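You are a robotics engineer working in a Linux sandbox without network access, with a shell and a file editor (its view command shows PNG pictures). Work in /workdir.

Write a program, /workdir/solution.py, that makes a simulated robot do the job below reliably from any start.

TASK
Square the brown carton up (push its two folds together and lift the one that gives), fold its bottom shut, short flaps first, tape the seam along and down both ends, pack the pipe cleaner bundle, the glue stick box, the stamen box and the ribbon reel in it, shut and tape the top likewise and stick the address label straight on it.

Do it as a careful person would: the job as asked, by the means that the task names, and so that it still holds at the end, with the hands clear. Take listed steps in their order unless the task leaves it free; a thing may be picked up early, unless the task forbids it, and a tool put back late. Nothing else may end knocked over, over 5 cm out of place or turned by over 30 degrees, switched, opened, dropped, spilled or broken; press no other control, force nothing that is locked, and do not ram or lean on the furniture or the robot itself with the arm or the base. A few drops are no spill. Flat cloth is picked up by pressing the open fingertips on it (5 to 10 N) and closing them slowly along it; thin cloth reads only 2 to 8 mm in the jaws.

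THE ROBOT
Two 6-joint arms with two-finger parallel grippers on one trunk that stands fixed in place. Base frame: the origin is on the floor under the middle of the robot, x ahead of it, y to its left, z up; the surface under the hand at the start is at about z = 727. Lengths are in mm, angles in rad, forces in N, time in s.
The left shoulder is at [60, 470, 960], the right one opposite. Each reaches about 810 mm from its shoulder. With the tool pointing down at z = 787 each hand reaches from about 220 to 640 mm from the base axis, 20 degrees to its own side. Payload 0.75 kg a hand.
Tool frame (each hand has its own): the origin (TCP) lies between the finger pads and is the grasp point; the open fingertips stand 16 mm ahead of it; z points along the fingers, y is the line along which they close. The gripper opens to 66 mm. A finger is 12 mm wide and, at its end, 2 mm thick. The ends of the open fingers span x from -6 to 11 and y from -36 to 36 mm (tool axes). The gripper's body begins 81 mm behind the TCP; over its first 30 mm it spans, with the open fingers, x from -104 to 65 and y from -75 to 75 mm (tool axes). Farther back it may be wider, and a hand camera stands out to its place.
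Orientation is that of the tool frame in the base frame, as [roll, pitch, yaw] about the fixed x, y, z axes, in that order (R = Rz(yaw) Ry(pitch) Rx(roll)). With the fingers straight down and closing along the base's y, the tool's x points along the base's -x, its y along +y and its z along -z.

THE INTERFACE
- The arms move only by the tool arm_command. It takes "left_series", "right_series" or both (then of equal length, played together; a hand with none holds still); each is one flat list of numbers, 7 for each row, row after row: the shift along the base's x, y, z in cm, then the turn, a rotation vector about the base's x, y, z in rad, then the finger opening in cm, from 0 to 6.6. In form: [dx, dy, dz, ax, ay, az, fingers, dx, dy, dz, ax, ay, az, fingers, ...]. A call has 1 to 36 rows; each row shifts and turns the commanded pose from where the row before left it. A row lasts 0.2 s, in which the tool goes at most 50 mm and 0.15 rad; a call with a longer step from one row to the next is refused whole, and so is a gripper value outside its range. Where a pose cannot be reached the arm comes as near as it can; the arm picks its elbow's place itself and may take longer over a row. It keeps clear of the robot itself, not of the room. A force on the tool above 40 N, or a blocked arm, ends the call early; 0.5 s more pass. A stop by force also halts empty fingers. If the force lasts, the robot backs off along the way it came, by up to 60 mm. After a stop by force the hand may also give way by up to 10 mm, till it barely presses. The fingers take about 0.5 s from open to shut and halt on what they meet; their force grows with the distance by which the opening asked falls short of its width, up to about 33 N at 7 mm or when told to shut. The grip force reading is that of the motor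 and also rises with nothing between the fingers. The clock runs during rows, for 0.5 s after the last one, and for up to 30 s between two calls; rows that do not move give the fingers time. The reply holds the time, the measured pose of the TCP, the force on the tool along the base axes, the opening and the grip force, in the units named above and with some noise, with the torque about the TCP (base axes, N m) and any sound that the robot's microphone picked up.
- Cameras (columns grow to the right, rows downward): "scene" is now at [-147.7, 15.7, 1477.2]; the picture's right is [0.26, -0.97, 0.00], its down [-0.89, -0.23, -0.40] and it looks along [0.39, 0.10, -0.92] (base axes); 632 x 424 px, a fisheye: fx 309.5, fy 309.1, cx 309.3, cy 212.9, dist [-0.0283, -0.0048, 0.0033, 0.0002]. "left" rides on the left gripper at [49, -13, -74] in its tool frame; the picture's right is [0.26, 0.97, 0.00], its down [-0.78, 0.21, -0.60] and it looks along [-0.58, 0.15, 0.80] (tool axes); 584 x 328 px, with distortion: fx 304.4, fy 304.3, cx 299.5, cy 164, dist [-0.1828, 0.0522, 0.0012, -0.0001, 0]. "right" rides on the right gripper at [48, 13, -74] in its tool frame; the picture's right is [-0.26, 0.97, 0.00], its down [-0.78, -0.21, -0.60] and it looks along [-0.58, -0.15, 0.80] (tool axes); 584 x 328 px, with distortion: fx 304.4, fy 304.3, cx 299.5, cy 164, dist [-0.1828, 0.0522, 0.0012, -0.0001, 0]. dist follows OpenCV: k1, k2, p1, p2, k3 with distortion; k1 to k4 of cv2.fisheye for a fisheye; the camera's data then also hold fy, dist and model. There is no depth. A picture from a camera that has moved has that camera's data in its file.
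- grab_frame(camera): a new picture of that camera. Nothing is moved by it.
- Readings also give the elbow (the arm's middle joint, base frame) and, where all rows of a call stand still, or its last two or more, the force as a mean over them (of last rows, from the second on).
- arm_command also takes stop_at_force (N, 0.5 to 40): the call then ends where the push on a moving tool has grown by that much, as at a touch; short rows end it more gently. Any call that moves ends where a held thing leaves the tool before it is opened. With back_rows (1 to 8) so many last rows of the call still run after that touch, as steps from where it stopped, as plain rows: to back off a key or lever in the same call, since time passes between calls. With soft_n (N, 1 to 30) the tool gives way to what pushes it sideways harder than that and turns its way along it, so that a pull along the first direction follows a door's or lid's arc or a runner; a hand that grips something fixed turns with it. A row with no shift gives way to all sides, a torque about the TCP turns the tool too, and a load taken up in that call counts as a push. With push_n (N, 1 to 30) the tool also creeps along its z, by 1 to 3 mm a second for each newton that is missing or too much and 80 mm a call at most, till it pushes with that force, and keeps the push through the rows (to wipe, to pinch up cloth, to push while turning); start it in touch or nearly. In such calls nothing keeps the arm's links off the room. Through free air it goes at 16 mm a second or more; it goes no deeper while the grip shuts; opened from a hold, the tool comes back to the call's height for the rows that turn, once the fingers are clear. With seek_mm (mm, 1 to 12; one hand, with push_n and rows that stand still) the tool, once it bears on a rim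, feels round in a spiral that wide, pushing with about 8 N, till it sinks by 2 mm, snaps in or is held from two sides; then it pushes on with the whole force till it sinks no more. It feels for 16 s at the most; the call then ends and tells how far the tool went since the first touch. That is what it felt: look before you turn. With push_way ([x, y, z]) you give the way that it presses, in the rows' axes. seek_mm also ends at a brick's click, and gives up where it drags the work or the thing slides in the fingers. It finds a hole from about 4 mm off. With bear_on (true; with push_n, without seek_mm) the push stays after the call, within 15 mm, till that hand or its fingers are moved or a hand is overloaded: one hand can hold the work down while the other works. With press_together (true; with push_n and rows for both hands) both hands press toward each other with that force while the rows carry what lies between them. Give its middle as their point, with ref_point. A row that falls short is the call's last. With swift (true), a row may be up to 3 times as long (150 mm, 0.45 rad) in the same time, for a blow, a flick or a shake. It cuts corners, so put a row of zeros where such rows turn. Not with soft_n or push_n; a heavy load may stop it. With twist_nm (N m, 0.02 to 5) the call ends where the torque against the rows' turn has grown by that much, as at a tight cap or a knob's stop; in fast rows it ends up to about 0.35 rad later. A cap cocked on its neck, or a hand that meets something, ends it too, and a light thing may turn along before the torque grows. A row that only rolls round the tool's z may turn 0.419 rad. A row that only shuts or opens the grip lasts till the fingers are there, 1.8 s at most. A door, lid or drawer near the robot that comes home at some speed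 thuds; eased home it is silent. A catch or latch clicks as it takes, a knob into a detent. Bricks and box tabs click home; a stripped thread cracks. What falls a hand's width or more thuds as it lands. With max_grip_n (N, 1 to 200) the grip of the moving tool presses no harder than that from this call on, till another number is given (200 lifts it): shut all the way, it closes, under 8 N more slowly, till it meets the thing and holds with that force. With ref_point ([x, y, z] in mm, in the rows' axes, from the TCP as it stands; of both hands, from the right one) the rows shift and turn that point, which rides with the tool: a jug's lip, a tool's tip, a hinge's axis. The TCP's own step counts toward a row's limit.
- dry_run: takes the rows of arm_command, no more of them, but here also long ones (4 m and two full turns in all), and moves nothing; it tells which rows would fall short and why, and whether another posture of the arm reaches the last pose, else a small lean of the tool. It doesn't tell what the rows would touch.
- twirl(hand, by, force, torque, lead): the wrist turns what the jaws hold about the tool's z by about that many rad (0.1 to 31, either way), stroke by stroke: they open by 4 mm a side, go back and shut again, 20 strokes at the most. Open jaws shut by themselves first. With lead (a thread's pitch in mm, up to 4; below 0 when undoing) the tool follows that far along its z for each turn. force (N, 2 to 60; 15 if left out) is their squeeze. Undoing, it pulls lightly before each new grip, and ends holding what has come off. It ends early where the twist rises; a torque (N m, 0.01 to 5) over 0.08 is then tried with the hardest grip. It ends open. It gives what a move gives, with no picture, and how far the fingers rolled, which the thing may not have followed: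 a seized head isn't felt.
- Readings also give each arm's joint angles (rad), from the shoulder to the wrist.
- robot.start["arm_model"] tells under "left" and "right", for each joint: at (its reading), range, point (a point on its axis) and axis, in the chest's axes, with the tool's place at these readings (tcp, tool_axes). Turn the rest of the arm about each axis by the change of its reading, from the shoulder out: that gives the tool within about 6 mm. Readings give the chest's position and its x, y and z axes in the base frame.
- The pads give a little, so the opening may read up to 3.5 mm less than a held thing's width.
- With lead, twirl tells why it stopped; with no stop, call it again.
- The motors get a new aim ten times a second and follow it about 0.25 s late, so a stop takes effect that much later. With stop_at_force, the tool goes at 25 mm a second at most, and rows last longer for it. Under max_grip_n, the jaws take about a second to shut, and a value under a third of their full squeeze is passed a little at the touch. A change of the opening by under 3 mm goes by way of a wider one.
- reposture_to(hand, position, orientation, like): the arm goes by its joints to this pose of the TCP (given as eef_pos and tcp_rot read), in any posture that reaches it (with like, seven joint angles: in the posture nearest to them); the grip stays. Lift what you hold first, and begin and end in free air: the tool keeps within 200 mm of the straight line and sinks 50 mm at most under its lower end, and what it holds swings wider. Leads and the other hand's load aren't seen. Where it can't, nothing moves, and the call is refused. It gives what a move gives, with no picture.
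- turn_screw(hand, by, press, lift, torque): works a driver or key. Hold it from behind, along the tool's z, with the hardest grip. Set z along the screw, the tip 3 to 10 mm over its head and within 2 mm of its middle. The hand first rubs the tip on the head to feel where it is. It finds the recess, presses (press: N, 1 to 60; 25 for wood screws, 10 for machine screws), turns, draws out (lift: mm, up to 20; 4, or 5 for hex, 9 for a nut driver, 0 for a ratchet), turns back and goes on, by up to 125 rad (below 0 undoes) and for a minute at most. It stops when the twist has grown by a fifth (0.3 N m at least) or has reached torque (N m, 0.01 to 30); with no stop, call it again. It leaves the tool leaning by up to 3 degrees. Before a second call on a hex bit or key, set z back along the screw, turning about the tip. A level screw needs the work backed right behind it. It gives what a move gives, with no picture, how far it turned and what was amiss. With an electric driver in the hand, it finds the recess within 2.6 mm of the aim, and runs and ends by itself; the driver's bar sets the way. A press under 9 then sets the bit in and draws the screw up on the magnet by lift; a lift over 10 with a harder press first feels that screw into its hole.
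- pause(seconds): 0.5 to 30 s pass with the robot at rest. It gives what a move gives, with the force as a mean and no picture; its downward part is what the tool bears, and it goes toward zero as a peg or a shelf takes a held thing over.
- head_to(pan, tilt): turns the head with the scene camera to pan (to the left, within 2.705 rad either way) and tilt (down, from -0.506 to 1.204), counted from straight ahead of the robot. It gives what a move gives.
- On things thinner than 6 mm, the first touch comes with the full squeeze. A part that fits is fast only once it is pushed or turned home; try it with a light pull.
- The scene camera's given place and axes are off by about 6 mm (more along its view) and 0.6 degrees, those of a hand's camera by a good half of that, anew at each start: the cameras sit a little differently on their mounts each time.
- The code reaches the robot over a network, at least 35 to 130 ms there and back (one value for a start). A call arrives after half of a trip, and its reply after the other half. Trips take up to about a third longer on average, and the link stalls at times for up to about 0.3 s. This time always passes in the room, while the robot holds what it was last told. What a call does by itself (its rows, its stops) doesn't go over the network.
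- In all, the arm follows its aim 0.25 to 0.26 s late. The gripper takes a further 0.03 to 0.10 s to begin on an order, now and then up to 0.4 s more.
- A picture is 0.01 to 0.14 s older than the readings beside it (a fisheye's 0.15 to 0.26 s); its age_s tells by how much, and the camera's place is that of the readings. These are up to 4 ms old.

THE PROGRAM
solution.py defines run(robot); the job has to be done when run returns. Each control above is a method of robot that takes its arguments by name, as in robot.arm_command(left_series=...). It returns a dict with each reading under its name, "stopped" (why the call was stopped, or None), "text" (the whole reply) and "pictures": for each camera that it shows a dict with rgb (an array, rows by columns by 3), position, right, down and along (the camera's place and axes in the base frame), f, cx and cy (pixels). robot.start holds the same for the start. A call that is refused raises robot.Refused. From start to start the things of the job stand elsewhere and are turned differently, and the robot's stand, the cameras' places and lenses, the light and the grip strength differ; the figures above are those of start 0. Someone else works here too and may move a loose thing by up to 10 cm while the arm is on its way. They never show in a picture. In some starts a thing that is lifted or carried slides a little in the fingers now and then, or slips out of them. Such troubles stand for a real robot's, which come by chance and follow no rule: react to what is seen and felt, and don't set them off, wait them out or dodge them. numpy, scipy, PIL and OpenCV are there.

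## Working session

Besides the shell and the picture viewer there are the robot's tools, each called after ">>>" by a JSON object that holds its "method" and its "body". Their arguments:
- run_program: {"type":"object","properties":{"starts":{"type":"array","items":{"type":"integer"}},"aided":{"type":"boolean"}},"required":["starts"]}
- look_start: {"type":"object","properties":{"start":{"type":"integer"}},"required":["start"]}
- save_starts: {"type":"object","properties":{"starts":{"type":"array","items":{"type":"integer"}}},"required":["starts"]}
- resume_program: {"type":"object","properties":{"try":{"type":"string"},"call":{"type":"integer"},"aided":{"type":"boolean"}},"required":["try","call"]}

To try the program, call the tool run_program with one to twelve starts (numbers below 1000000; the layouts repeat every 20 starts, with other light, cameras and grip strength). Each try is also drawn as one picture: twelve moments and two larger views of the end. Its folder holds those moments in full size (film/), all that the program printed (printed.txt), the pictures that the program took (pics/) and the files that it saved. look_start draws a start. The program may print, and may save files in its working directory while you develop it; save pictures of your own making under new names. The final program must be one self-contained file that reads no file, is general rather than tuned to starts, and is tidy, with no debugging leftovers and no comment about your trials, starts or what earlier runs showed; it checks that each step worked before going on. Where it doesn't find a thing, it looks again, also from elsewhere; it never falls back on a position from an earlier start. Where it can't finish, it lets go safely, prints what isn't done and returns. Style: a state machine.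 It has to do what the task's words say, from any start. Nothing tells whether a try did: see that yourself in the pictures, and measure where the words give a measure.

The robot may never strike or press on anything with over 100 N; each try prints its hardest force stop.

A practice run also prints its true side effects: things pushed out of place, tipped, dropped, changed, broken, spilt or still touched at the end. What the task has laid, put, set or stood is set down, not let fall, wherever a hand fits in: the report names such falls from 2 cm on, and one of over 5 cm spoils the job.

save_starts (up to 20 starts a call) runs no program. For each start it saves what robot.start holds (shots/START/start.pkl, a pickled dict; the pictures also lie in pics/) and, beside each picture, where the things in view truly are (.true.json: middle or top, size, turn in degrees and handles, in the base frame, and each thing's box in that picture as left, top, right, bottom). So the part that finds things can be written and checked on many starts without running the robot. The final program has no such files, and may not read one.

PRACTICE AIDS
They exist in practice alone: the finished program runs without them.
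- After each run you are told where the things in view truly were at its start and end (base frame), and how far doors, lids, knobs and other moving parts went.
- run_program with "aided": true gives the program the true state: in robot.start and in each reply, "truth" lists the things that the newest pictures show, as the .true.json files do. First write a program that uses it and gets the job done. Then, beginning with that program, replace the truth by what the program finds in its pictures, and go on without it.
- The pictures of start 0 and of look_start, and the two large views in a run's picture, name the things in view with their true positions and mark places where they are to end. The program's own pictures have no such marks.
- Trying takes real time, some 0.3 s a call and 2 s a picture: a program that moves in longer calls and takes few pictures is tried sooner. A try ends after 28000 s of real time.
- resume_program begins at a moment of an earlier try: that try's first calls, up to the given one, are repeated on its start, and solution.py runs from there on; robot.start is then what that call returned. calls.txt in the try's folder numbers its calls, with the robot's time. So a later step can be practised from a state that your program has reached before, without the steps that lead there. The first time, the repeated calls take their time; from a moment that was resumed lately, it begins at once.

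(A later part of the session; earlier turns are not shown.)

```bash
cd /workdir/dev; cat src/60_tape.py src/80_job.py
```

```text
# ------------------------------------------------------------------ taping

# The gun's frame here has its origin in the middle of the roller.
ROLLER_HEIGHT, ROLLER, HANDLE = 29, 12.5, 22
GUN_GRIP = Pose(vec(-186, 32.3, -7), aim(0, 48, 180))
GUN_WEIGHT, GUN_MIDDLE = 5, vec(-117, 42, 0)
GUN_OUTLINE = np.array([(*corner, z) for z in (-27, 27) for corner in
                        np.vstack([disc(54, -103, 60)[::3], disc(ROLLER)[::5], oblong(130, 22, -228, 32)])])
END_WALL = HALF_LENGTH + CARD / 2 + ROLLER       # the roller's y on an end wall
TAIL = 53                                        # how far down the tape goes there


def swivelled(grip, angle, slide=0):
    """A grip on the gun after that has turned between the pads and slid along its handle."""
    return reach(grip.p + 9 * grip.R[:, 2] + X * slide, ry(-angle) @ grip.R, part=9 * Z)


class Taper:
    """Works the tape gun with the right hand, while the left one holds the carton."""

    def __init__(self, bench):
        self.bench, self.rig = bench, bench.rig
        self.grip = GUN_GRIP
        self.home = None
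        self.track = self.drift = 0      # where the roller is to run across the seam, and how far it strays
        self.widest = HANDLE             # how far the jaws have been prised open

    def hold(self, grip, weight=GUN_WEIGHT):
        self.grip = grip
        outline, middle, roller = ((points - grip.p) @ grip.R for points in (GUN_OUTLINE, GUN_MIDDLE, ZERO))
        self.rig.arms["right"].carry(outline, weight, middle, roller)

    def lying(self, gun, tilt=0, up=0, opening=0):
        """The hand's pose on the gun as it lies, or tilted up on its nose."""
        nose, axes = vec(ROLLER, 0, -ROLLER_HEIGHT), gun.R @ ry(tilt)
        return Pose(gun.p + gun.R @ X * ROLLER + Z * up + axes @ (self.grip.p - nose),
                    axes @ self.grip.R, opening)

    def rolling(self, y, z, lean, x=0):
        """The hand's pose with the roller at a point over the carton's top, and the
        handle leaning ahead from upright."""
        carton = self.bench.carton
        axes = carton.R @ rx(-lean) @ np.column_stack([-Z, -Y, -X])
        return Pose(carton.at(x, y, z + CARD / 2) + axes @ self.grip.p, axes @ self.grip.R, 0)

    def fetch(self):
        bench, rig = self.bench, self.rig
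        gun = bench.things["tape gun"]
        bench.fly({"right": bench.view_from("right", gun.p + gun.R @ (-170, 45, ROLLER_HEIGHT), 290)})
        if not bench.spot(gun.name, [rig.picture("right")],
                          Search(gun.p[:2] + (gun.R @ (-103, 60, 0))[:2], 42, (gun.yaw - 15, gun.yaw + 15), 0.45)):
            raise Trouble("the tape gun is no longer where it was")
        gun, self.grip = bench.things[gun.name], GUN_GRIP
        self.home = self.home or gun
        bench.fly({"right": self.lying(gun, 0, 70, 44)})
        rig.move({"right": self.lying(gun, 0, 40, 44)}, step=15, trim=True)
        rig.move({"right": self.lying(gun, 0, 0, 44)}, step=8)
        rig.move({"right": self.lying(gun)}, hold=4, max_grip_n=200)
        if not 18 < rig.width("right") < 27:
            raise Trouble("the fingers missed the tape gun's handle")
        del bench.things[gun.name]
        self.hold(GUN_GRIP)
        rig.move({"right": [self.lying(gun, *step) for step in ((12, 0), (25, 0), (25, 25), (45, 60))]}, step=12)

    def put_back(self):
        self.bench.fly({"right": self.lying(self.home, 45, 60)})
        self.rig.move({"right": self.lying(self.home, 0, 30)}, step=15)
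        self.rig.move({"right": self.lying(self.home, 0, 3)}, step=4)
        self.hold(self.grip, 1)
        self.rig.move({"right": self.lying(self.home)}, rows=2)
        self.rig.release("right", 22)
        self.bench.things["tape gun"] = self.home
        self.rig.move({"right": self.lying(self.home, 0, 80, None)}, step=20)

    def astride(self, z):
        """The open left hand with a fingertip on each long flap."""
        carton = self.bench.carton
        return reach(carton.at(0, 60, z + CARD / 2), carton.R @ aim(-95, 48), OPEN)

    def aside(self, x, y, z):
        """The shut left hand on the far flap, out of the gun's way."""
        return reach(self.bench.carton.at(x, y, z + CARD / 2), aim(-100, 35, -90), 0)

    def shut_flaps(self):
        self.bench.fly({"left": self.astride(85)})
        self.rig.move({"left": self.astride(3)}, step=6, push={"left": -12 * Z})
        if self.rig.miss("left")[2] > 9:
            raise Trouble("the flaps do not lie flat")

    def see_roller(self):
        """Show the roller to the left hand's camera, to learn how the gun sits in the jaws."""
        self.rig.move({"right": [self.rolling(-150, 35, 0), self.rolling(-25, 28, 0)]}, step=25, hold=1)
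        camera, hand = self.rig.picture("left"), self.rig.arms["right"].pose()
        tape = camera.colour("orange")
        edges = [(vec(a, -ROLLER, side * 24), Z * side) for a in (0, -4, -8) for side in (1, -1)]
        edges += [(vec(ROLLER - 1, -5, z), X) for z in range(-15, 16, 6)]
        points, outward = np.array(edges).transpose(1, 0, 2)

        def agreement(grip):
            inner, outer = (sample(tape, camera.project(
                hand.p + (points + side * np.multiply.outer((0.7, 2, 4), outward) - grip.p) @ grip.R @ hand.R.T))
                for side in (-1, 1))
            return (inner - outer).mean()

        grip = max((swivelled(self.grip, angle, slide) for angle, slide
                    in lattice(np.arange(-9, 9, 0.3), range(-12, 13))), key=agreement)
        if agreement(grip) > 0.4:
            self.hold(grip)
        self.rig.move({"right": self.rolling(-150, 35, 0)}, step=25)

    def roll(self, force, *steps, **options):
        """Lead the roller along the seam, pressing with a force along y and z. Gives what was heard."""
        rig, axes = self.rig, self.bench.carton.R
        rig.heard.clear()
        rig.move({"right": [self.rolling(*step, self.track - self.drift) for step in steps]},
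                 push={"right": axes @ vec(0, *force)}, **options)
        self.drift += 0.7 * ((rig.miss("right") @ axes)[0] - self.drift)
        return list(rig.heard)

    def press(self, side, force, z, lean):
        """Lead the roller along an end wall. Its push twists the handle in the jaws, so the hand
        then rolls on by as much as it has given way. Jaws that are prised open also let the gun swivel."""
        rig, arm = self.rig, self.rig.arms["right"]
        heard = self.roll((-side * force, 0), (side * END_WALL, z, lean), step=6, rows=3)
        miss, swept = [rig.miss("right"), arm.goal.R @ np.cross(Z, arm.tip)] @ self.bench.carton.R[:, 1]
        if rig.width("right") < HANDLE + 8:
            self.hold(self.grip._replace(R=self.grip.R @ rz(np.clip(math.degrees(1.4 * miss / swept), -7, 7))))
        self.track += 4.5 * max(0, rig.width("right") - self.widest)
        self.widest = max(self.widest, rig.width("right"))
        return heard

    def lay_tail(self, side, start, end, lean):
        """Roll along an end wall, again a little to either side if no tape comes off the roll."""
        self.roll((0, 0), (side * (END_WALL + 7), start, lean), step=8, rows=3)
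        for aside, force in ((0, 3.8), (10, 4.3), (-20, 4.3)):
            self.track += aside
            for share in (0.4, 0.7, 1, 1, 1):
                self.press(side, share * force, start, lean)
            if any(["rip" in self.press(side, force, z, lean) for z in np.linspace(start, end, 4)[1:]]):
                return True
            self.press(side, 1, end, lean)
        return False

    def tape(self):
        """Roll the tape up one end, along the seam and down the other end, and cut it."""
        rig, roll = self.rig, self.roll
        self.track, self.drift, self.widest = 0, 0, HANDLE + 1.3
        self.bench.fly({"right": self.rolling(-185, 35, 0)})
        self.shut_flaps()
        self.see_roller()
        straight = self.grip
        roll((0, 0), (-END_WALL - 18, -TAIL, 15), step=20)
        if not self.lay_tail(-1, -TAIL, -3, 15):
            raise Trouble("the tape does not stick to the carton's end")
        self.hold(straight)
        roll((0, 0), (-END_WALL, 0, 15), rows=5)
        roll((0, 0), (2 - END_WALL, 17, 12), (-98, 17, 10), step=5)
        roll((0, -7), (-97, ROLLER, 10), rows=6)
        roll((1, -7), (0, ROLLER, 10), step=7)
        rig.move({"left": self.astride(45)}, step=12, push={"left": ZERO})
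        rig.move({"left": shifted(self.astride(55), self.bench.carton.R @ (70, 10, 0), 0)})
        rig.travel({"left": self.aside(55, 20, 40)})
        rig.lower("left", self.aside(55, 20, 2), 12)
        self.track += 3
        roll((1, -7), (50, ROLLER, 25), step=8)
        roll((0.5, -6), (94, ROLLER, 40), step=6)
        roll((0, 0), (102, ROLLER, 45), rows=4)
        roll((0, 0), (END_WALL + 6, ROLLER, 55), step=5)
        self.lay_tail(1, -10, -TAIL, 60)
        if "snap" not in self.press(1, 3.5, -TAIL, 35):
            roll((-3, 0), (END_WALL + 6, -TAIL, 20), step=6)
        self.hold(straight)
        roll((0, 0), (END_WALL + 12, -TAIL, 35), rows=6)
        roll((0, 0), (165, -TAIL, 30), (165, 60, 10), step=20)
        rig.move({"left": self.aside(65, 20, 60)}, step=12, push=RELAXED)
        roll((0, 0), (-190, 80, 0))


# --------------------------------------------------------------- labelling

LABEL_X = 38                                     # the label's place across the carton's top
LABEL_HEADING = -25                              # that of the fingers, from the label's length


class Labeller:
    """Takes the label off its feeder by the end that stands out, and sticks it on."""

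    def __init__(self, bench):
        self.bench, self.rig = bench, bench.rig

    def peel(self):
        bench, rig = self.bench, self.rig
        label = bench.things["label"]
        close_by = Search(label.p[:2], 21, (label.yaw - 12, label.yaw + 12), 0.45)
        bench.fly({"left": bench.view_from("left", label.p + 75 * Z, 230)})
        if not bench.spot("label", [rig.picture("left")], close_by):
            raise Trouble("the label is no longer where it was")
        label = bench.things["label"]

        def jaws(x, z, opening):
            return reach(label.p + label.R @ (x, 0, 75 + z), label.R @ aim(LABEL_HEADING, 14, -90), opening)

        bench.fly({"left": jaws(-85, 25, 30)}, bend=-1)
        rig.move({"left": jaws(-61, 2, 30)}, step=12, trim=True)
        rig.move({"left": jaws(-33, 0, 30)}, step=6)
        rig.move({"left": jaws(-33, 0, 0)}, hold=4, max_grip_n=200)
        rig.move({"left": [jaws(-46, 1, 0), jaws(-76, 3, 0), jaws(-116, 8, 0)]}, step=6)
        rig.move({"left": jaws(-120, 110, 0)}, step=20)
        if bench.spot("label", [rig.picture("scene")], close_by._replace(spread=7, needed=0.7)):
            raise Trouble("the label stayed on its feeder")

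    def stick(self):
        rig, carton = self.rig, self.bench.carton

        def jaws(y, z, opening=0):
            return reach(carton.at(LABEL_X, y, z + CARD / 2), carton.R @ aim(LABEL_HEADING - 90, 16, -90), opening)

        def finger(y, z, x=0):
            return reach(carton.at(LABEL_X + x, y, z + CARD / 2), carton.R @ aim(60, 50), 0)

        self.bench.fly({"right": finger(-60, 70)})
        self.bench.fly({"left": jaws(42, 80)}, bend=-1)
        rig.move({"left": jaws(42, 45)}, step=12, trim=True)
        rig.move({"left": jaws(42, 7), "right": finger(-15, 30)}, step=5)
        rig.lower("right", finger(-15, 4), 6)
        rig.move({"left": jaws(42, 11, 10)}, hold=3)
        rig.move({"left": jaws(80, 11, 10)}, step=5)
        rig.move({"left": jaws(150, 70, 10), "right": finger(-15, 25)}, step=20, push=RELAXED)
        for x, y in ((0, 10), (-15, 35), (15, 35), (15, -20), (-15, -20)):
            rig.move({"right": finger(y, 22, x)}, step=15)
            rig.lower("right", finger(y, 4, x), 6)
            rig.move({"right": finger(y, 22, x)}, step=6, push=RELAXED)

    def see_label(self):
        """By how many degrees the label on the carton is askew."""
        camera = self.bench.see_carton()
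        carton = self.bench.carton
        guesses = (Thing("label", at_height(carton.at(LABEL_X + x, 9 + y, 0), carton.place[2] + 90),
                         carton.top[2] + CARD / 2 - 75) for x, y in lattice(*[range(-18, 19, 6)] * 2))
        label = refine(max(guesses, key=lambda guess: guess.match(camera, guess.place, 6)), [camera])
        if label.score < 0.35:
            raise Trouble("the label is not on the carton")
        return abs(wrap(label.yaw - carton.place[2], 90))


# ------------------------------------------------------------------ the job

FOLDING_YAW, TAPING_YAW = 3, 44
# Poses (x, y, z, heading, pitch, roll) that show the table to the hands' cameras in many postures.
CALIBRATION_VIEWS = {
    "left": [(280, 100, 880, -105, 35, 0), (400, 100, 880, -60, 75, 90), (280, -20, 1000, -30, 35, 180),
             (280, 100, 940, -60, 90, 0), (460, 40, 940, -105, 15, -135), (460, 100, 940, -90, 15, 135),
             (280, 40, 1000, -105, 55, -135), (340, -20, 880, -30, 35, 0)],
    "right": [(460, -360, 880, 105, 75, -45), (340, -300, 880, 90, 90, 45), (280, -300, 1000, 60, 55, 90),
              (400, -420, 940, 90, 15, 135), (460, -420, 880, 30, 35, 180), (460, -300, 940, 90, 15, -135),
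              (340, -420, 1000, 60, 35, 180), (460, -300, 880, 30, 90, 90)]}
MOST_FAILURES, MOST_STEPS = 5, 120


class Job:
    """The state machine. Each state is a method that gives the name of the next one.
    After a failure it goes on with self.state, which a state may set for that case."""

    def __init__(self, robot):
        self.rig = Rig(robot)
        self.bench = Bench(self.rig)
        self.handler, self.folder = Handler(self.bench), Folder(self.bench)
        self.taper, self.labeller = Taper(self.bench), Labeller(self.bench)
        self.state = "survey"
        self.done, self.failures = Counter(), Counter()
        self.loose = list(ITEMS)
        self.to_do = ["square the carton up", "shut and tape its bottom", "pack the items",
                      "shut and tape its top", "stick the label on straight"]

    def run(self):
        for _ in range(MOST_STEPS):
            state = self.state
            if self.attempt(state, lambda: setattr(self, "state", getattr(self, state)())):
                self.done[state] += 1
            else:
                self.failures[state] += 1
                self.let_go()
            if self.state is None or self.failures[state] >= MOST_FAILURES:
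                break
        self.attempt("park", self.bench.park)
        print("Not done: " + "; ".join(self.to_do) if self.to_do else "The job is done.")

    def attempt(self, name, action, *arguments):
        try:
            action(*arguments)
        except (Trouble, self.rig.robot.Refused) as trouble:
            print(f"{name}: {trouble}")
            return False
        return True

    def let_go(self):
        """Stop pressing, put back what the hands hold, and draw them away."""
        self.attempt("let go", lambda: self.rig.move({hand: arm.goal for hand, arm in self.rig.arms.items()},
                                                     rows=4, push=RELAXED))
        for hand in HANDS:
            self.attempt("let go", self.free_hand, hand)

    def free_hand(self, hand):
        arm = self.rig.arms[hand]
        if not arm.loaded or self.rig.width(hand) < 12:
            self.rig.release(hand, 6)
        elif arm.weight < 1:
            self.handler.put_back(hand)
        else:
            self.taper.put_back()
        self.rig.back_off(hand, 50)

    def work_place(self, yaw):
        return vec(360, np.clip(self.bench.things["mat"].place[1] + 30, -200, -155), yaw)

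    def survey(self):
        """Look at the table from many postures, to learn where the hands truly are."""
        rig, bench = self.rig, self.bench
        bench.turn_head(*HEAD_POSES[0])
        scene = bench.look_for("mat", "flat carton")
        for name in ("label", *ITEMS):
            bench.spot(name, [scene])
        shots = [Shot("scene", scene, None)]
        for views in zip(*CALIBRATION_VIEWS.values()):
            rig.travel({hand: Pose(vec(*view[:3]), aim(*view[3:]), OPEN)
                        for hand, view in zip(HANDS, views)}, hold=1)
            shots += [Shot(hand, rig.picture(hand), rig.arms[hand].readings) for hand in HANDS]
        if min(calibrate(rig, shots, list(bench.things.values())).values()) < 120:
            raise Trouble("the cameras do not agree on the table")
        bench.look_for("tape gun", "label")
        return "make_room"

    def clear(self, camera, zones=()):
        """Move one item that is in the zones, or that no hand could pick up beside the
        open carton. False if none was moved."""
        opened = Carton(self.work_place(FOLDING_YAW), False, {"near": -50, "far": -50})
        work = [Block(self.work_place(yaw), (HALF_WIDTH + 8, HALF_LENGTH + 8), 900)
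                for yaw in np.linspace(FOLDING_YAW, TAPING_YAW, 3)]

        def handy(item):
            return gap(item.footprint(), work) > 8 and any(self.handler.grasps(item, opened.blocks()))

        return any(self.handler.shift(item.name, camera, zones, handy)
                   for item in map(self.bench.things.get, self.loose)
                   if gap(item.footprint(), zones) < 8 or not handy(item))

    def make_room(self):
        """Drag the flat carton to where both hands reach its folds."""
        camera = self.bench.look_for(*ITEMS)
        place = self.bench.see_flat(camera)
        if self.done["make_room"] > 14:
            return "square"
        drag = self.folder.plan_drag(place) if self.folder.hindrance(place) else None
        if self.clear(camera, squaring_room(place, dragged(place, *drag) if drag else place)):
            return "make_room"
        if drag:
            self.folder.drag(place, *drag)
            return "make_room"
        return "square"

    def square(self):
        bench = self.bench
        flat = bench.carton is None
        self.state = "make_room" if flat else "check_square"
        tube = Tube(bench.things["flat carton"].place, 2) if flat else bench.carton
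        self.folder.square(tube, (0, 1, -1, 2, -2)[self.failures["square"]])
        bench.things.pop("flat carton", None)
        bench.carton = Tube(tube.place, 90)
        return "check_square"

    def check_square(self):
        self.folder.stand_by()
        self.bench.see_tube()
        return "square" if self.bench.carton.angle < (75 if self.done["square"] < 3 else 68) else "stand_up"

    def see_carton(self, swing=0):
        self.folder.stand_by()
        return self.bench.see_carton(swing)

    def stand_up(self):
        """Stand the squared carton up at the work place, its bottom on top. It is held
        lightly as it turns, or it would fold flat again."""
        if self.clear(self.bench.look_for(*ITEMS)):
            return "stand_up"
        self.folder.stand_by()
        self.bench.see_tube()
        self.folder.carry(Carton(self.work_place(FOLDING_YAW), True), 55, (90, 180),
                          rolling_force=6, offset=28)
        return "check_standing"

    def check_standing(self):
        try:
            self.see_carton()
        except Trouble:
            self.bench.carton = Tube(self.work_place(FOLDING_YAW) - 75 * Y, 90)
            self.state = "check_square"
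            raise
        self.to_do.pop(0)
        return "fold_short_flaps"

    def fold_short_flaps(self):
        self.see_carton()
        self.folder.fold_short_flaps()
        return "fold_long_flaps"

    def fold_long_flaps(self):
        self.see_carton(swing=16)
        self.folder.fold_long_flaps()
        return "crease_long_flaps"

    def crease_long_flaps(self):
        self.see_carton(swing=16)
        self.folder.crease_long_flaps()
        return "turn_for_taping"

    def turn_for_taping(self):
        self.see_carton(swing=16)
        carton = self.bench.carton
        goal = Carton(self.work_place(TAPING_YAW), carton.stilts, carton.flaps)
        if (abs(goal.place - carton.place) > (16, 16, 5)).any():
            self.folder.carry(goal, 8, force=8 if carton.stilts else 10)
        return "fetch_gun"

    def fetch_gun(self):
        if self.failures["fetch_gun"] or "tape gun" not in self.bench.things:
            self.bench.look_for("tape gun")
        self.taper.fetch()
        return "tape"

    def tape(self):
        self.state = "check_tape"
        self.bench.see_carton(swing=8)
        self.taper.tape()
        self.taper.put_back()
        return "check_tape"

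    def check_tape(self):
        """The tape has to lie along the whole seam and keep the flaps shut."""
        self.folder.stand_by()
        if not self.bench.see_taped():
            self.state = "turn_for_taping"
            raise Trouble("the tape does not cover the seam")
        self.to_do.pop(0)
        return "turn_over" if self.bench.carton.stilts else "stick_label"

    def turn_over(self):
        self.see_carton()
        self.folder.carry(Carton(self.work_place(FOLDING_YAW), False), 55, (180, 0))
        return "spread_flaps"

    def spread_flaps(self):
        self.see_carton(swing=16)
        if max(self.bench.carton.flaps[name] for name in LONG_FLAP.values()) < -38 + 4 * self.done["spread_flaps"]:
            return "pack"
        self.folder.spread_long_flaps()
        return "spread_flaps"

    def pack(self):
        """Pack the next item, or have the left hand bring it within the right one's reach."""
        camera = self.bench.look_for(*self.loose)
        self.bench.see_carton()
        for _ in self.loose:
            name = self.loose[0]
            grasp = next(self.handler.packing_grasps(self.bench.things[name]), None)
            if grasp:
                self.state = "check_packed"
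                self.handler.pack(name, grasp)
                return "check_packed"
            if self.handler.shift(name, camera, (), lambda item: any(self.handler.packing_grasps(item, 6))):
                return "pack"
            self.loose.append(self.loose.pop(0))
        raise Trouble("cannot get any item within the right hand's reach")

    def check_packed(self):
        if not self.handler.see_packed(self.loose[:1]):
            self.state = "pack"
            raise Trouble(f"the {self.loose[0]} is not in the carton")
        self.loose.pop(0)
        if self.loose:
            return "pack"
        self.to_do.pop(0)
        return "fold_short_flaps"

    def stick_label(self):
        self.bench.look_for("label")
        self.bench.see_carton()
        self.labeller.peel()
        self.state = "check_label"
        self.labeller.stick()
        return "check_label"

    def check_label(self):
        self.bench.park()
        self.state = "stick_label"
        if self.labeller.see_label() < 10:
            self.to_do.pop(0)
        return None


def run(robot):
    Job(robot).run()
```

```bash
cd /workdir/dev; cat src/45_items.py; cat src/35_carton.py; cat mk bld
```

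```text
# ------------------------------------------------------------ loose things

GRIP_DEPTH = 13
# Sideways leans, the jaws' play and the share off the middle, from the plain grip to the cramped one.
GRIP_STYLES = (((0,), 24, 0), ((0,), 12, 0), ((-13, 13), 24, 0), ((-13, 13), 12, 0), ((0, -13, 13), 12, 0.4))
Grasp = namedtuple("Grasp", "hand pose")
# Each item's place in the carton, and how the hand stands there to fit between the flaps.
Slot = namedtuple("Slot", "x y headings pitch lean")
SLOTS = dict(zip(ITEMS, (Slot(0, -56, (0, 180), 86, -18), Slot(0, 55, (0, 180), 86, 18),
                         Slot(-33, 0, (180,), 78, 0), Slot(33, 0, (0,), 78, 0))))


def grip_pose(item, turn, pitch, lean, play, back):
    """Open jaws across the top of an item, back of its middle by a share of its overlength."""
    length, width, height = item.size
    frame = rz(item.yaw + turn)
    tip = vec(back * (width - length), 0, max(height - GRIP_DEPTH + 6 * cos(pitch), 5 + abs(lean) / 3))
    return reach(item.p + frame @ tip, frame @ rx(lean) @ aim(0, pitch), min(OPEN, width + play))


def hover(pose):
    return shifted(pose, pose.R @ (20, 0, -75))


class Handler:
    """Picks items up and sets them down."""

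    def __init__(self, bench):
        self.bench, self.rig = bench, bench.rig
        self.taken_at = None

    def grasps(self, item, extra=(), hands=HANDS, pitches=(90, 70, 52, 39, 33), margin=0):
        """The ways to grip an item that leave room round the hand, the best first."""
        blocks = self.bench.blocks(item.name, *["carton"] * bool(extra)) + list(extra)
        for leans, play, back in GRIP_STYLES:
            found = []
            for pitch, hand, lean, turn in itertools.product(pitches, hands, leans,
                                                             range(0, 360, item.shape.period or 15)):
                arm, pose = self.rig.arms[hand], grip_pose(item, turn, pitch, lean, play, back)
                if arm.can_reach(pose, hover(pose), stretch=LONGEST - 2 * margin):
                    room = gap(np.vstack([arm.points(pose), hand_points(hover(pose))]), blocks)
                    if room > 3 + margin:
                        merit = min(room, 12) + pitch / 10 - abs(arm.inverse(pose)[5])
                        found.append((merit, Grasp(hand, pose)))
            yield from (grasp for _, grasp in sorted(found, key=lambda entry: -entry[0]))

    def pick(self, name, grasp):
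        """Look at an item from close by and grip it. Gives the item and the hand's pose."""
        hand, planned = grasp.hand, self.bench.things[name]
        self.bench.park(*(other for other in HANDS if other != hand))
        self.bench.fly({hand: hover(grasp.pose)})
        close_by = Search(planned.p[:2], 14, (planned.yaw - 8, planned.yaw + 8), 0.4)
        if not self.bench.spot(name, [self.rig.picture(hand)], close_by):
            raise Trouble(f"the {name} is no longer where it was")
        item = self.bench.things[name]
        if not item.shape.period:
            item.place[2] = planned.yaw
        pose = carried(grasp.pose, planned, item)
        self.rig.move({hand: shifted(pose, -30 * pose.R[:, 2])}, trim=True)
        self.rig.move({hand: pose}, step=10)
        self.rig.move({hand: pose._replace(grip=0)}, hold=6, max_grip_n=18)
        if self.rig.width(hand) < 12:
            raise Trouble(f"the fingers missed the {name}")
        del self.bench.things[name]
        self.rig.arms[hand].carry((item.footprint() - pose.p) @ pose.R, 0.5)
        self.taken_at = pose._replace(grip=0)
        covered = PLATFORM[-1, 0] + 16 - item.footprint()[:, 0].min()
        if covered > 0:                            # draw it out from under the platform
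            self.rig.move({hand: [shifted(pose, (x, 0, 14), 0) for x in (0, covered)]}, step=8)
        return item, self.taken_at

    def put(self, hand, pose):
        """Lower what a hand holds till it is borne, and let go of it."""
        self.rig.lower(hand, shifted(pose, -1.5 * Z))
        self.rig.release(hand, 9)

    def put_back(self, hand):
        self.bench.fly({hand: shifted(self.taken_at, Z * 35)})
        self.put(hand, self.taken_at)

    def free_places(self, item, camera, zones):
        """Places for an item on bare table or mat and outside the zones, the nearest first."""
        blocks = self.bench.blocks(item.name) + list(zones)
        bare = camera.colour("brown orange slate")
        mat = self.bench.things["mat"].blocks()
        places = lattice(range(250, 580, 15), range(-560, 330, 15), (0, 90, 45, -45))
        for place in sorted(places, key=lambda place: norm(place[:2] - item.p[:2]) + abs(place[2]) / 3):
            there = Thing(item.name, place, self.bench.floor_at(place))
            if gap(there.footprint(), blocks) > 22:
                around = np.vstack([there.footprint(margin) for margin in (-10, 10, 28)])
                unknown = around[gaps(around, blocks + item.blocks() + mat) > 28]
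                if not len(unknown) or sample(bare, camera.project(unknown)).mean() > 0.97:
                    yield there

    def shift(self, name, camera, zones, suits):
        """Move an item to the nearest free place that suits. False if there is no way to."""
        item = self.bench.things[name]
        grasps = list(self.grasps(item))
        for there in filter(suits, self.free_places(item, camera, zones) if grasps else ()):
            for grasp, turn in itertools.product(grasps, range(0, 360, item.shape.period or 45)):
                goal = Thing(name, there.place + Z * turn, there.floor)
                end = carried(grasp.pose, item, goal)
                if (abs(wrap(goal.yaw - item.yaw)) <= 90 and self.rig.arms[grasp.hand].can_reach(end)
                        and gap(self.rig.arms[grasp.hand].points(end), self.bench.blocks(name)) > 8):
                    item, pose = self.pick(name, grasp)
                    end = carried(pose, item, goal)
                    self.bench.fly({grasp.hand: shifted(end, Z * 35)})
                    self.put(grasp.hand, end)
                    self.bench.things[name] = goal
                    self.rig.back_off(grasp.hand, 50)
                    return True
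        return False

    def packing_grasps(self, item, margin=0):
        return self.grasps(item, (), ("right",), (SLOTS[item.name].pitch,), margin)

    def stowed(self, item, pose):
        """The pose in which a hand that grips an item like this sets it down in its slot."""
        slot, carton = SLOTS[item.name], self.bench.carton
        turn, lean = heading_of(pose.R[:, 1]) - 90 - item.yaw, math.degrees(math.asin(pose.R[2, 1]))
        tilt, heading = min(((slot.lean - lean * cos(heading), heading) for heading in slot.headings),
                            key=lambda way: round(abs(way[0])))
        floor = MAT + CARD * (2 if slot.y else 1) + item.size[1] / 2 * abs(sin(tilt))
        return carried(pose, item, Pose(at_height(carton.at(slot.x, slot.y, 0), floor),
                                        carton.R @ rx(tilt) @ rz(heading - turn)))

    def pack(self, name, grasp):
        end = self.stowed(*self.pick(name, grasp))
        above = shifted(end, Z * 190)
        self.bench.fly({"right": above})
        self.rig.move({"right": shifted(end, Z * 125)}, step=20, trim=True)
        self.put("right", end)
        self.rig.move({"right": above._replace(grip=None)}, step=22)

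    def see_packed(self, names):
        """Those of the items that show in their slots."""
        carton = self.bench.carton
        self.bench.fly({"right": self.bench.view_from("right", at_height(carton.top, MAT), 330)})
        camera, seen = self.rig.picture("right"), []
        for name in names:
            slot, part = SLOTS[name], SHAPES[name].parts[0]
            around = lattice(range(-24, 25, 4), range(-24, 25, 4), (part.high - 98,)) + (slot.x, slot.y, 0)
            if sample(camera.colour(part.colours), camera.project(carton.top + around @ carton.R.T)).mean() > 0.15:
                seen.append(name)
        return seen

# -------------------------------------------------------- the carton, set up

HALF_WIDTH, HALF_LENGTH, CARD, FLAP = 76.7, 107.0, 3.5, 75.5
# Each wall's outward direction, its distance from the middle, half its width and half its height.
WALLS = {"near": (-X, HALF_WIDTH, HALF_LENGTH, 51), "far": (X, HALF_WIDTH, HALF_LENGTH, 51),
         "left": (Y, HALF_LENGTH, HALF_WIDTH, 47), "right": (-Y, HALF_LENGTH, HALF_WIDTH, 47)}
LONG_FLAP = {"left": "near", "right": "far"}           # the one that each hand works


class Carton:
    """The squared carton, on its open flaps (stilts) or on its shut bottom. Its frame
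    has y along the seam and its origin level with the upper long flaps' hinges.
    flaps holds the upper flaps' angles from upright, inward."""

    def __init__(self, place, stilts, flaps=()):
        self.place, self.stilts = vec(*place), stilts
        self.flaps = dict.fromkeys(WALLS, 0.0) | dict(flaps)
        self.score = 0.0

    @property
    def R(self):
        return rz(self.place[2])

    @property
    def top(self):
        return at_height(self.place, MAT + 102 + (FLAP if self.stilts else CARD / 2))

    @property
    def middle(self):
        return self.top - 51 * Z

    def at(self, x, y, z):
        return self.top + self.R @ vec(x, y, z)

    def on_flap(self, name, angle, radius, off=0, y=0):
        """The point at a radius from a flap's hinge and off mm outside it, at an angle."""
        out, distance, _, height = WALLS[name]
        return self.at(*out * (distance - radius * sin(angle) + off * cos(angle)) + Y * y
                       + Z * (height - 51 + radius * cos(angle) + off * sin(angle)))

    def blocks(self):
        spread = FLAP * sin(max(0, -min(self.flaps.values())))
        return [Block(self.place, (HALF_WIDTH + CARD + wider, HALF_LENGTH + CARD),
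                      self.top[2] + CARD + FLAP * max(cos(self.flaps[name]) for name in names))
                for wider, names in ((0, HANDS), (spread, LONG_FLAP.values()))]

    def panels(self):
        """The upper flaps and then the sides below them, each as a corner and two edges."""
        upper, rest = [], []
        for name, (out, distance, width, height) in WALLS.items():
            across, angle = np.cross(Z, out), self.flaps[name]
            hinge = out * (distance + 1) + Z * (height - 51)
            upper.append((hinge - across * (width - 2), across * 2 * (width - 2),
                          FLAP * (Z * cos(angle) - out * sin(angle))))
            rest.append((hinge - across * width, across * 2 * width, Z * (MAT - self.top[2] - hinge[2])))
        return np.array(upper + rest)

    def lines(self, eye):
        """Points on the panels' edges that an eye sees, in the carton's frame, with each
        edge's direction and the direction into its panel."""
        panels, found = self.panels(), []
        for (corner, a, b), angle in itertools.zip_longest(panels, self.flaps.values(), fillvalue=0):
            sides = [(corner + b, a, -b), (corner, b, a), (corner + a, b, -a)]
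            if abs(angle) > 25:
                sides.append((corner, a, b))
            for start, way, inward in sides:
                shares = np.arange(4, norm(way), 8)[:, None] / norm(way)
                found.append(np.broadcast_arrays(start + shares * way, unit(way), unit(inward)))
        points, ways, inward = np.hstack(found)
        rays = (eye - self.top) @ self.R - points
        rays /= np.linalg.norm(rays, axis=1, keepdims=True)
        seen = np.ones(len(points), bool)
        for corner, a, b in panels:
            normal = np.cross(a, b)
            ahead = (corner - points) @ normal / (rays @ normal + 1e-9)
            hit = points + ahead[:, None] * rays - corner
            seen &= ~((ahead > 4) & (abs(hit @ a / (a @ a) - 0.5) < 0.5)
                      & (abs(hit @ b / (b @ b) - 0.5) < 0.5))
        return points[seen], ways[seen], inward[seen]

    def match(self, camera, places, stride=1):
        """For each place, how well each point of the carton's edges agrees with the picture."""
        points, ways, inward = (some[::stride] for some in self.lines(camera.p))
        turns = Rotation.from_euler("z", places[:, 2:], degrees=True).as_matrix().transpose(0, 2, 1)
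        tops = np.column_stack([places[:, :2], np.full(len(places), self.top[2])])[:, None]
        pixels, onward, inside = (camera.project(tops + some @ turns)
                                  for some in (points, points + ways, points + 8 * inward))
        along = onward - pixels
        along /= np.linalg.norm(along, axis=-1, keepdims=True)
        slopes = sample(camera.slopes, pixels)
        contrast = np.linalg.norm(slopes[..., :2] * along[..., 1:] - slopes[..., 2:] * along[..., :1],
                                  axis=-1)
        foreign = sample(camera.colour("slate pale blue"), inside)
        return (contrast / (contrast + 5) - 0.3 - 0.5 * foreign) * sample(camera.clear, pixels)

    def fit(self, camera, spread=20, turn=8, swing=20):
        """Settle the place and the flaps' angles on a picture."""
        for spread, turn, swing, step in ((spread, turn, swing, 4), (4, 2, min(swing, 8), 1),
                                          (1, 0.5, 0, 0.5)):
            shifts = np.arange(-spread, spread + 0.1, step)
            places = self.place + lattice(shifts, shifts, np.arange(-turn, turn + 0.1, step / 2))
            scores = np.concatenate([self.match(camera, some, 1 + spread // 30).sum(1)
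                                     for some in np.array_split(places, len(places) // 1500 + 1)])
            self.place = places[scores.argmax()]
            for name, angle in self.flaps.items():
                tried = {}
                for self.flaps[name] in angle + np.arange(-swing, swing + 0.1, 2):
                    tried[self.flaps[name]] = self.match(camera, self.place[None]).sum()
                self.flaps[name] = max(tried, key=lambda a: tried[a] - abs(a - angle) / 50)
        agreement = self.match(camera, self.place[None])
        self.score = agreement.sum() / max(np.count_nonzero(agreement), 80)
        return self


CREASE = vec(0, -30, 0)                      # the flat carton's crease on the mat, from its middle
FOLD_RADIUS = {"left": 210, "right": 150}    # from that crease to each fold


class Tube(Carton):
    """The carton on its side, opened by an angle. Its place is that of the flat carton."""

    def __init__(self, place, angle):
        super().__init__(place, False)
        self.flaps, self.angle = {}, angle
        self.across = Y * FOLD_RADIUS["left"]
        self.upward = vec(0, -cos(angle), sin(angle)) * FOLD_RADIUS["right"]

    @property
    def top(self):
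        return at_height(self.place, MAT + CARD)

    @property
    def middle(self):
        return self.at(*CREASE + (self.across + self.upward) / 2)

    def blocks(self):
        return [Block(at_height(self.middle, self.place[2]),
                      (51 + FLAP, HALF_LENGTH + CARD + abs(self.upward[1]) / 2),
                      MAT + 3 * CARD + self.upward[2])]

    def panels(self):
        ways = (self.across, self.upward, -self.across, -self.upward)
        return np.array([(CREASE + end - way + CARD * np.cross(unit(way), X), way, X * side * (depth + FLAP))
                         for end, way, depth in zip(np.cumsum(ways, axis=0), ways, (51, 47) * 2)
                         for side in (1, -1)])
#!/bin/bash
cd /workdir/dev; export OMP_NUM_THREADS=1; python3 mock3.py "$@" > /tmp/m1 2>&1; sed -E 's/ (drag-?1\[[^]]*\]|[a-z]{4})>(\[[^]]*\]|None)/./g; s/calls=[0-9]* pics=[0-9]* cpu=[0-9]*//' /tmp/m1 | cut -c1-250
#!/usr/bin/env python3
# bld [stop=STATE] [from=RUN:STATE[:k]] [extra files]
import sys,glob,pickle,zlib,base64
D='/workdir/dev/'; s=''.join(open(f).read() for f in sorted(glob.glob(D+'src/*.py')))
if 'final' not in sys.argv:
    s+=''.join(open(D+f).read() for f in ['harness.py','truth.py','x_job.py']+[a for a in sys.argv[1:] if a.endswith('.py')])
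for a in sys.argv[1:]:
    if a.startswith(('fails=','tmax=','roll=')): s+='\n'+a.upper()+'\n'
    if a.startswith('stop='): s+=f'\nSTOP={a[5:]!r}\n'
    if a.startswith('from='):
        run,state,*k=a[5:].split(':'); d=sorted(glob.glob(f'/workdir/runs/{run}'))[0]
        n,_,blob=[m for m in pickle.load(open(d+'/marks.pkl','rb')) if m[1]==state][int(k[0]) if k else 0]
        s+=f'\nN0={n}\nBLOB={base64.b64encode(zlib.compress(blob))!r}\n'; print('resume',d.split('/')[-1],n)
open('/workdir/solution.py','w').write(s)
```

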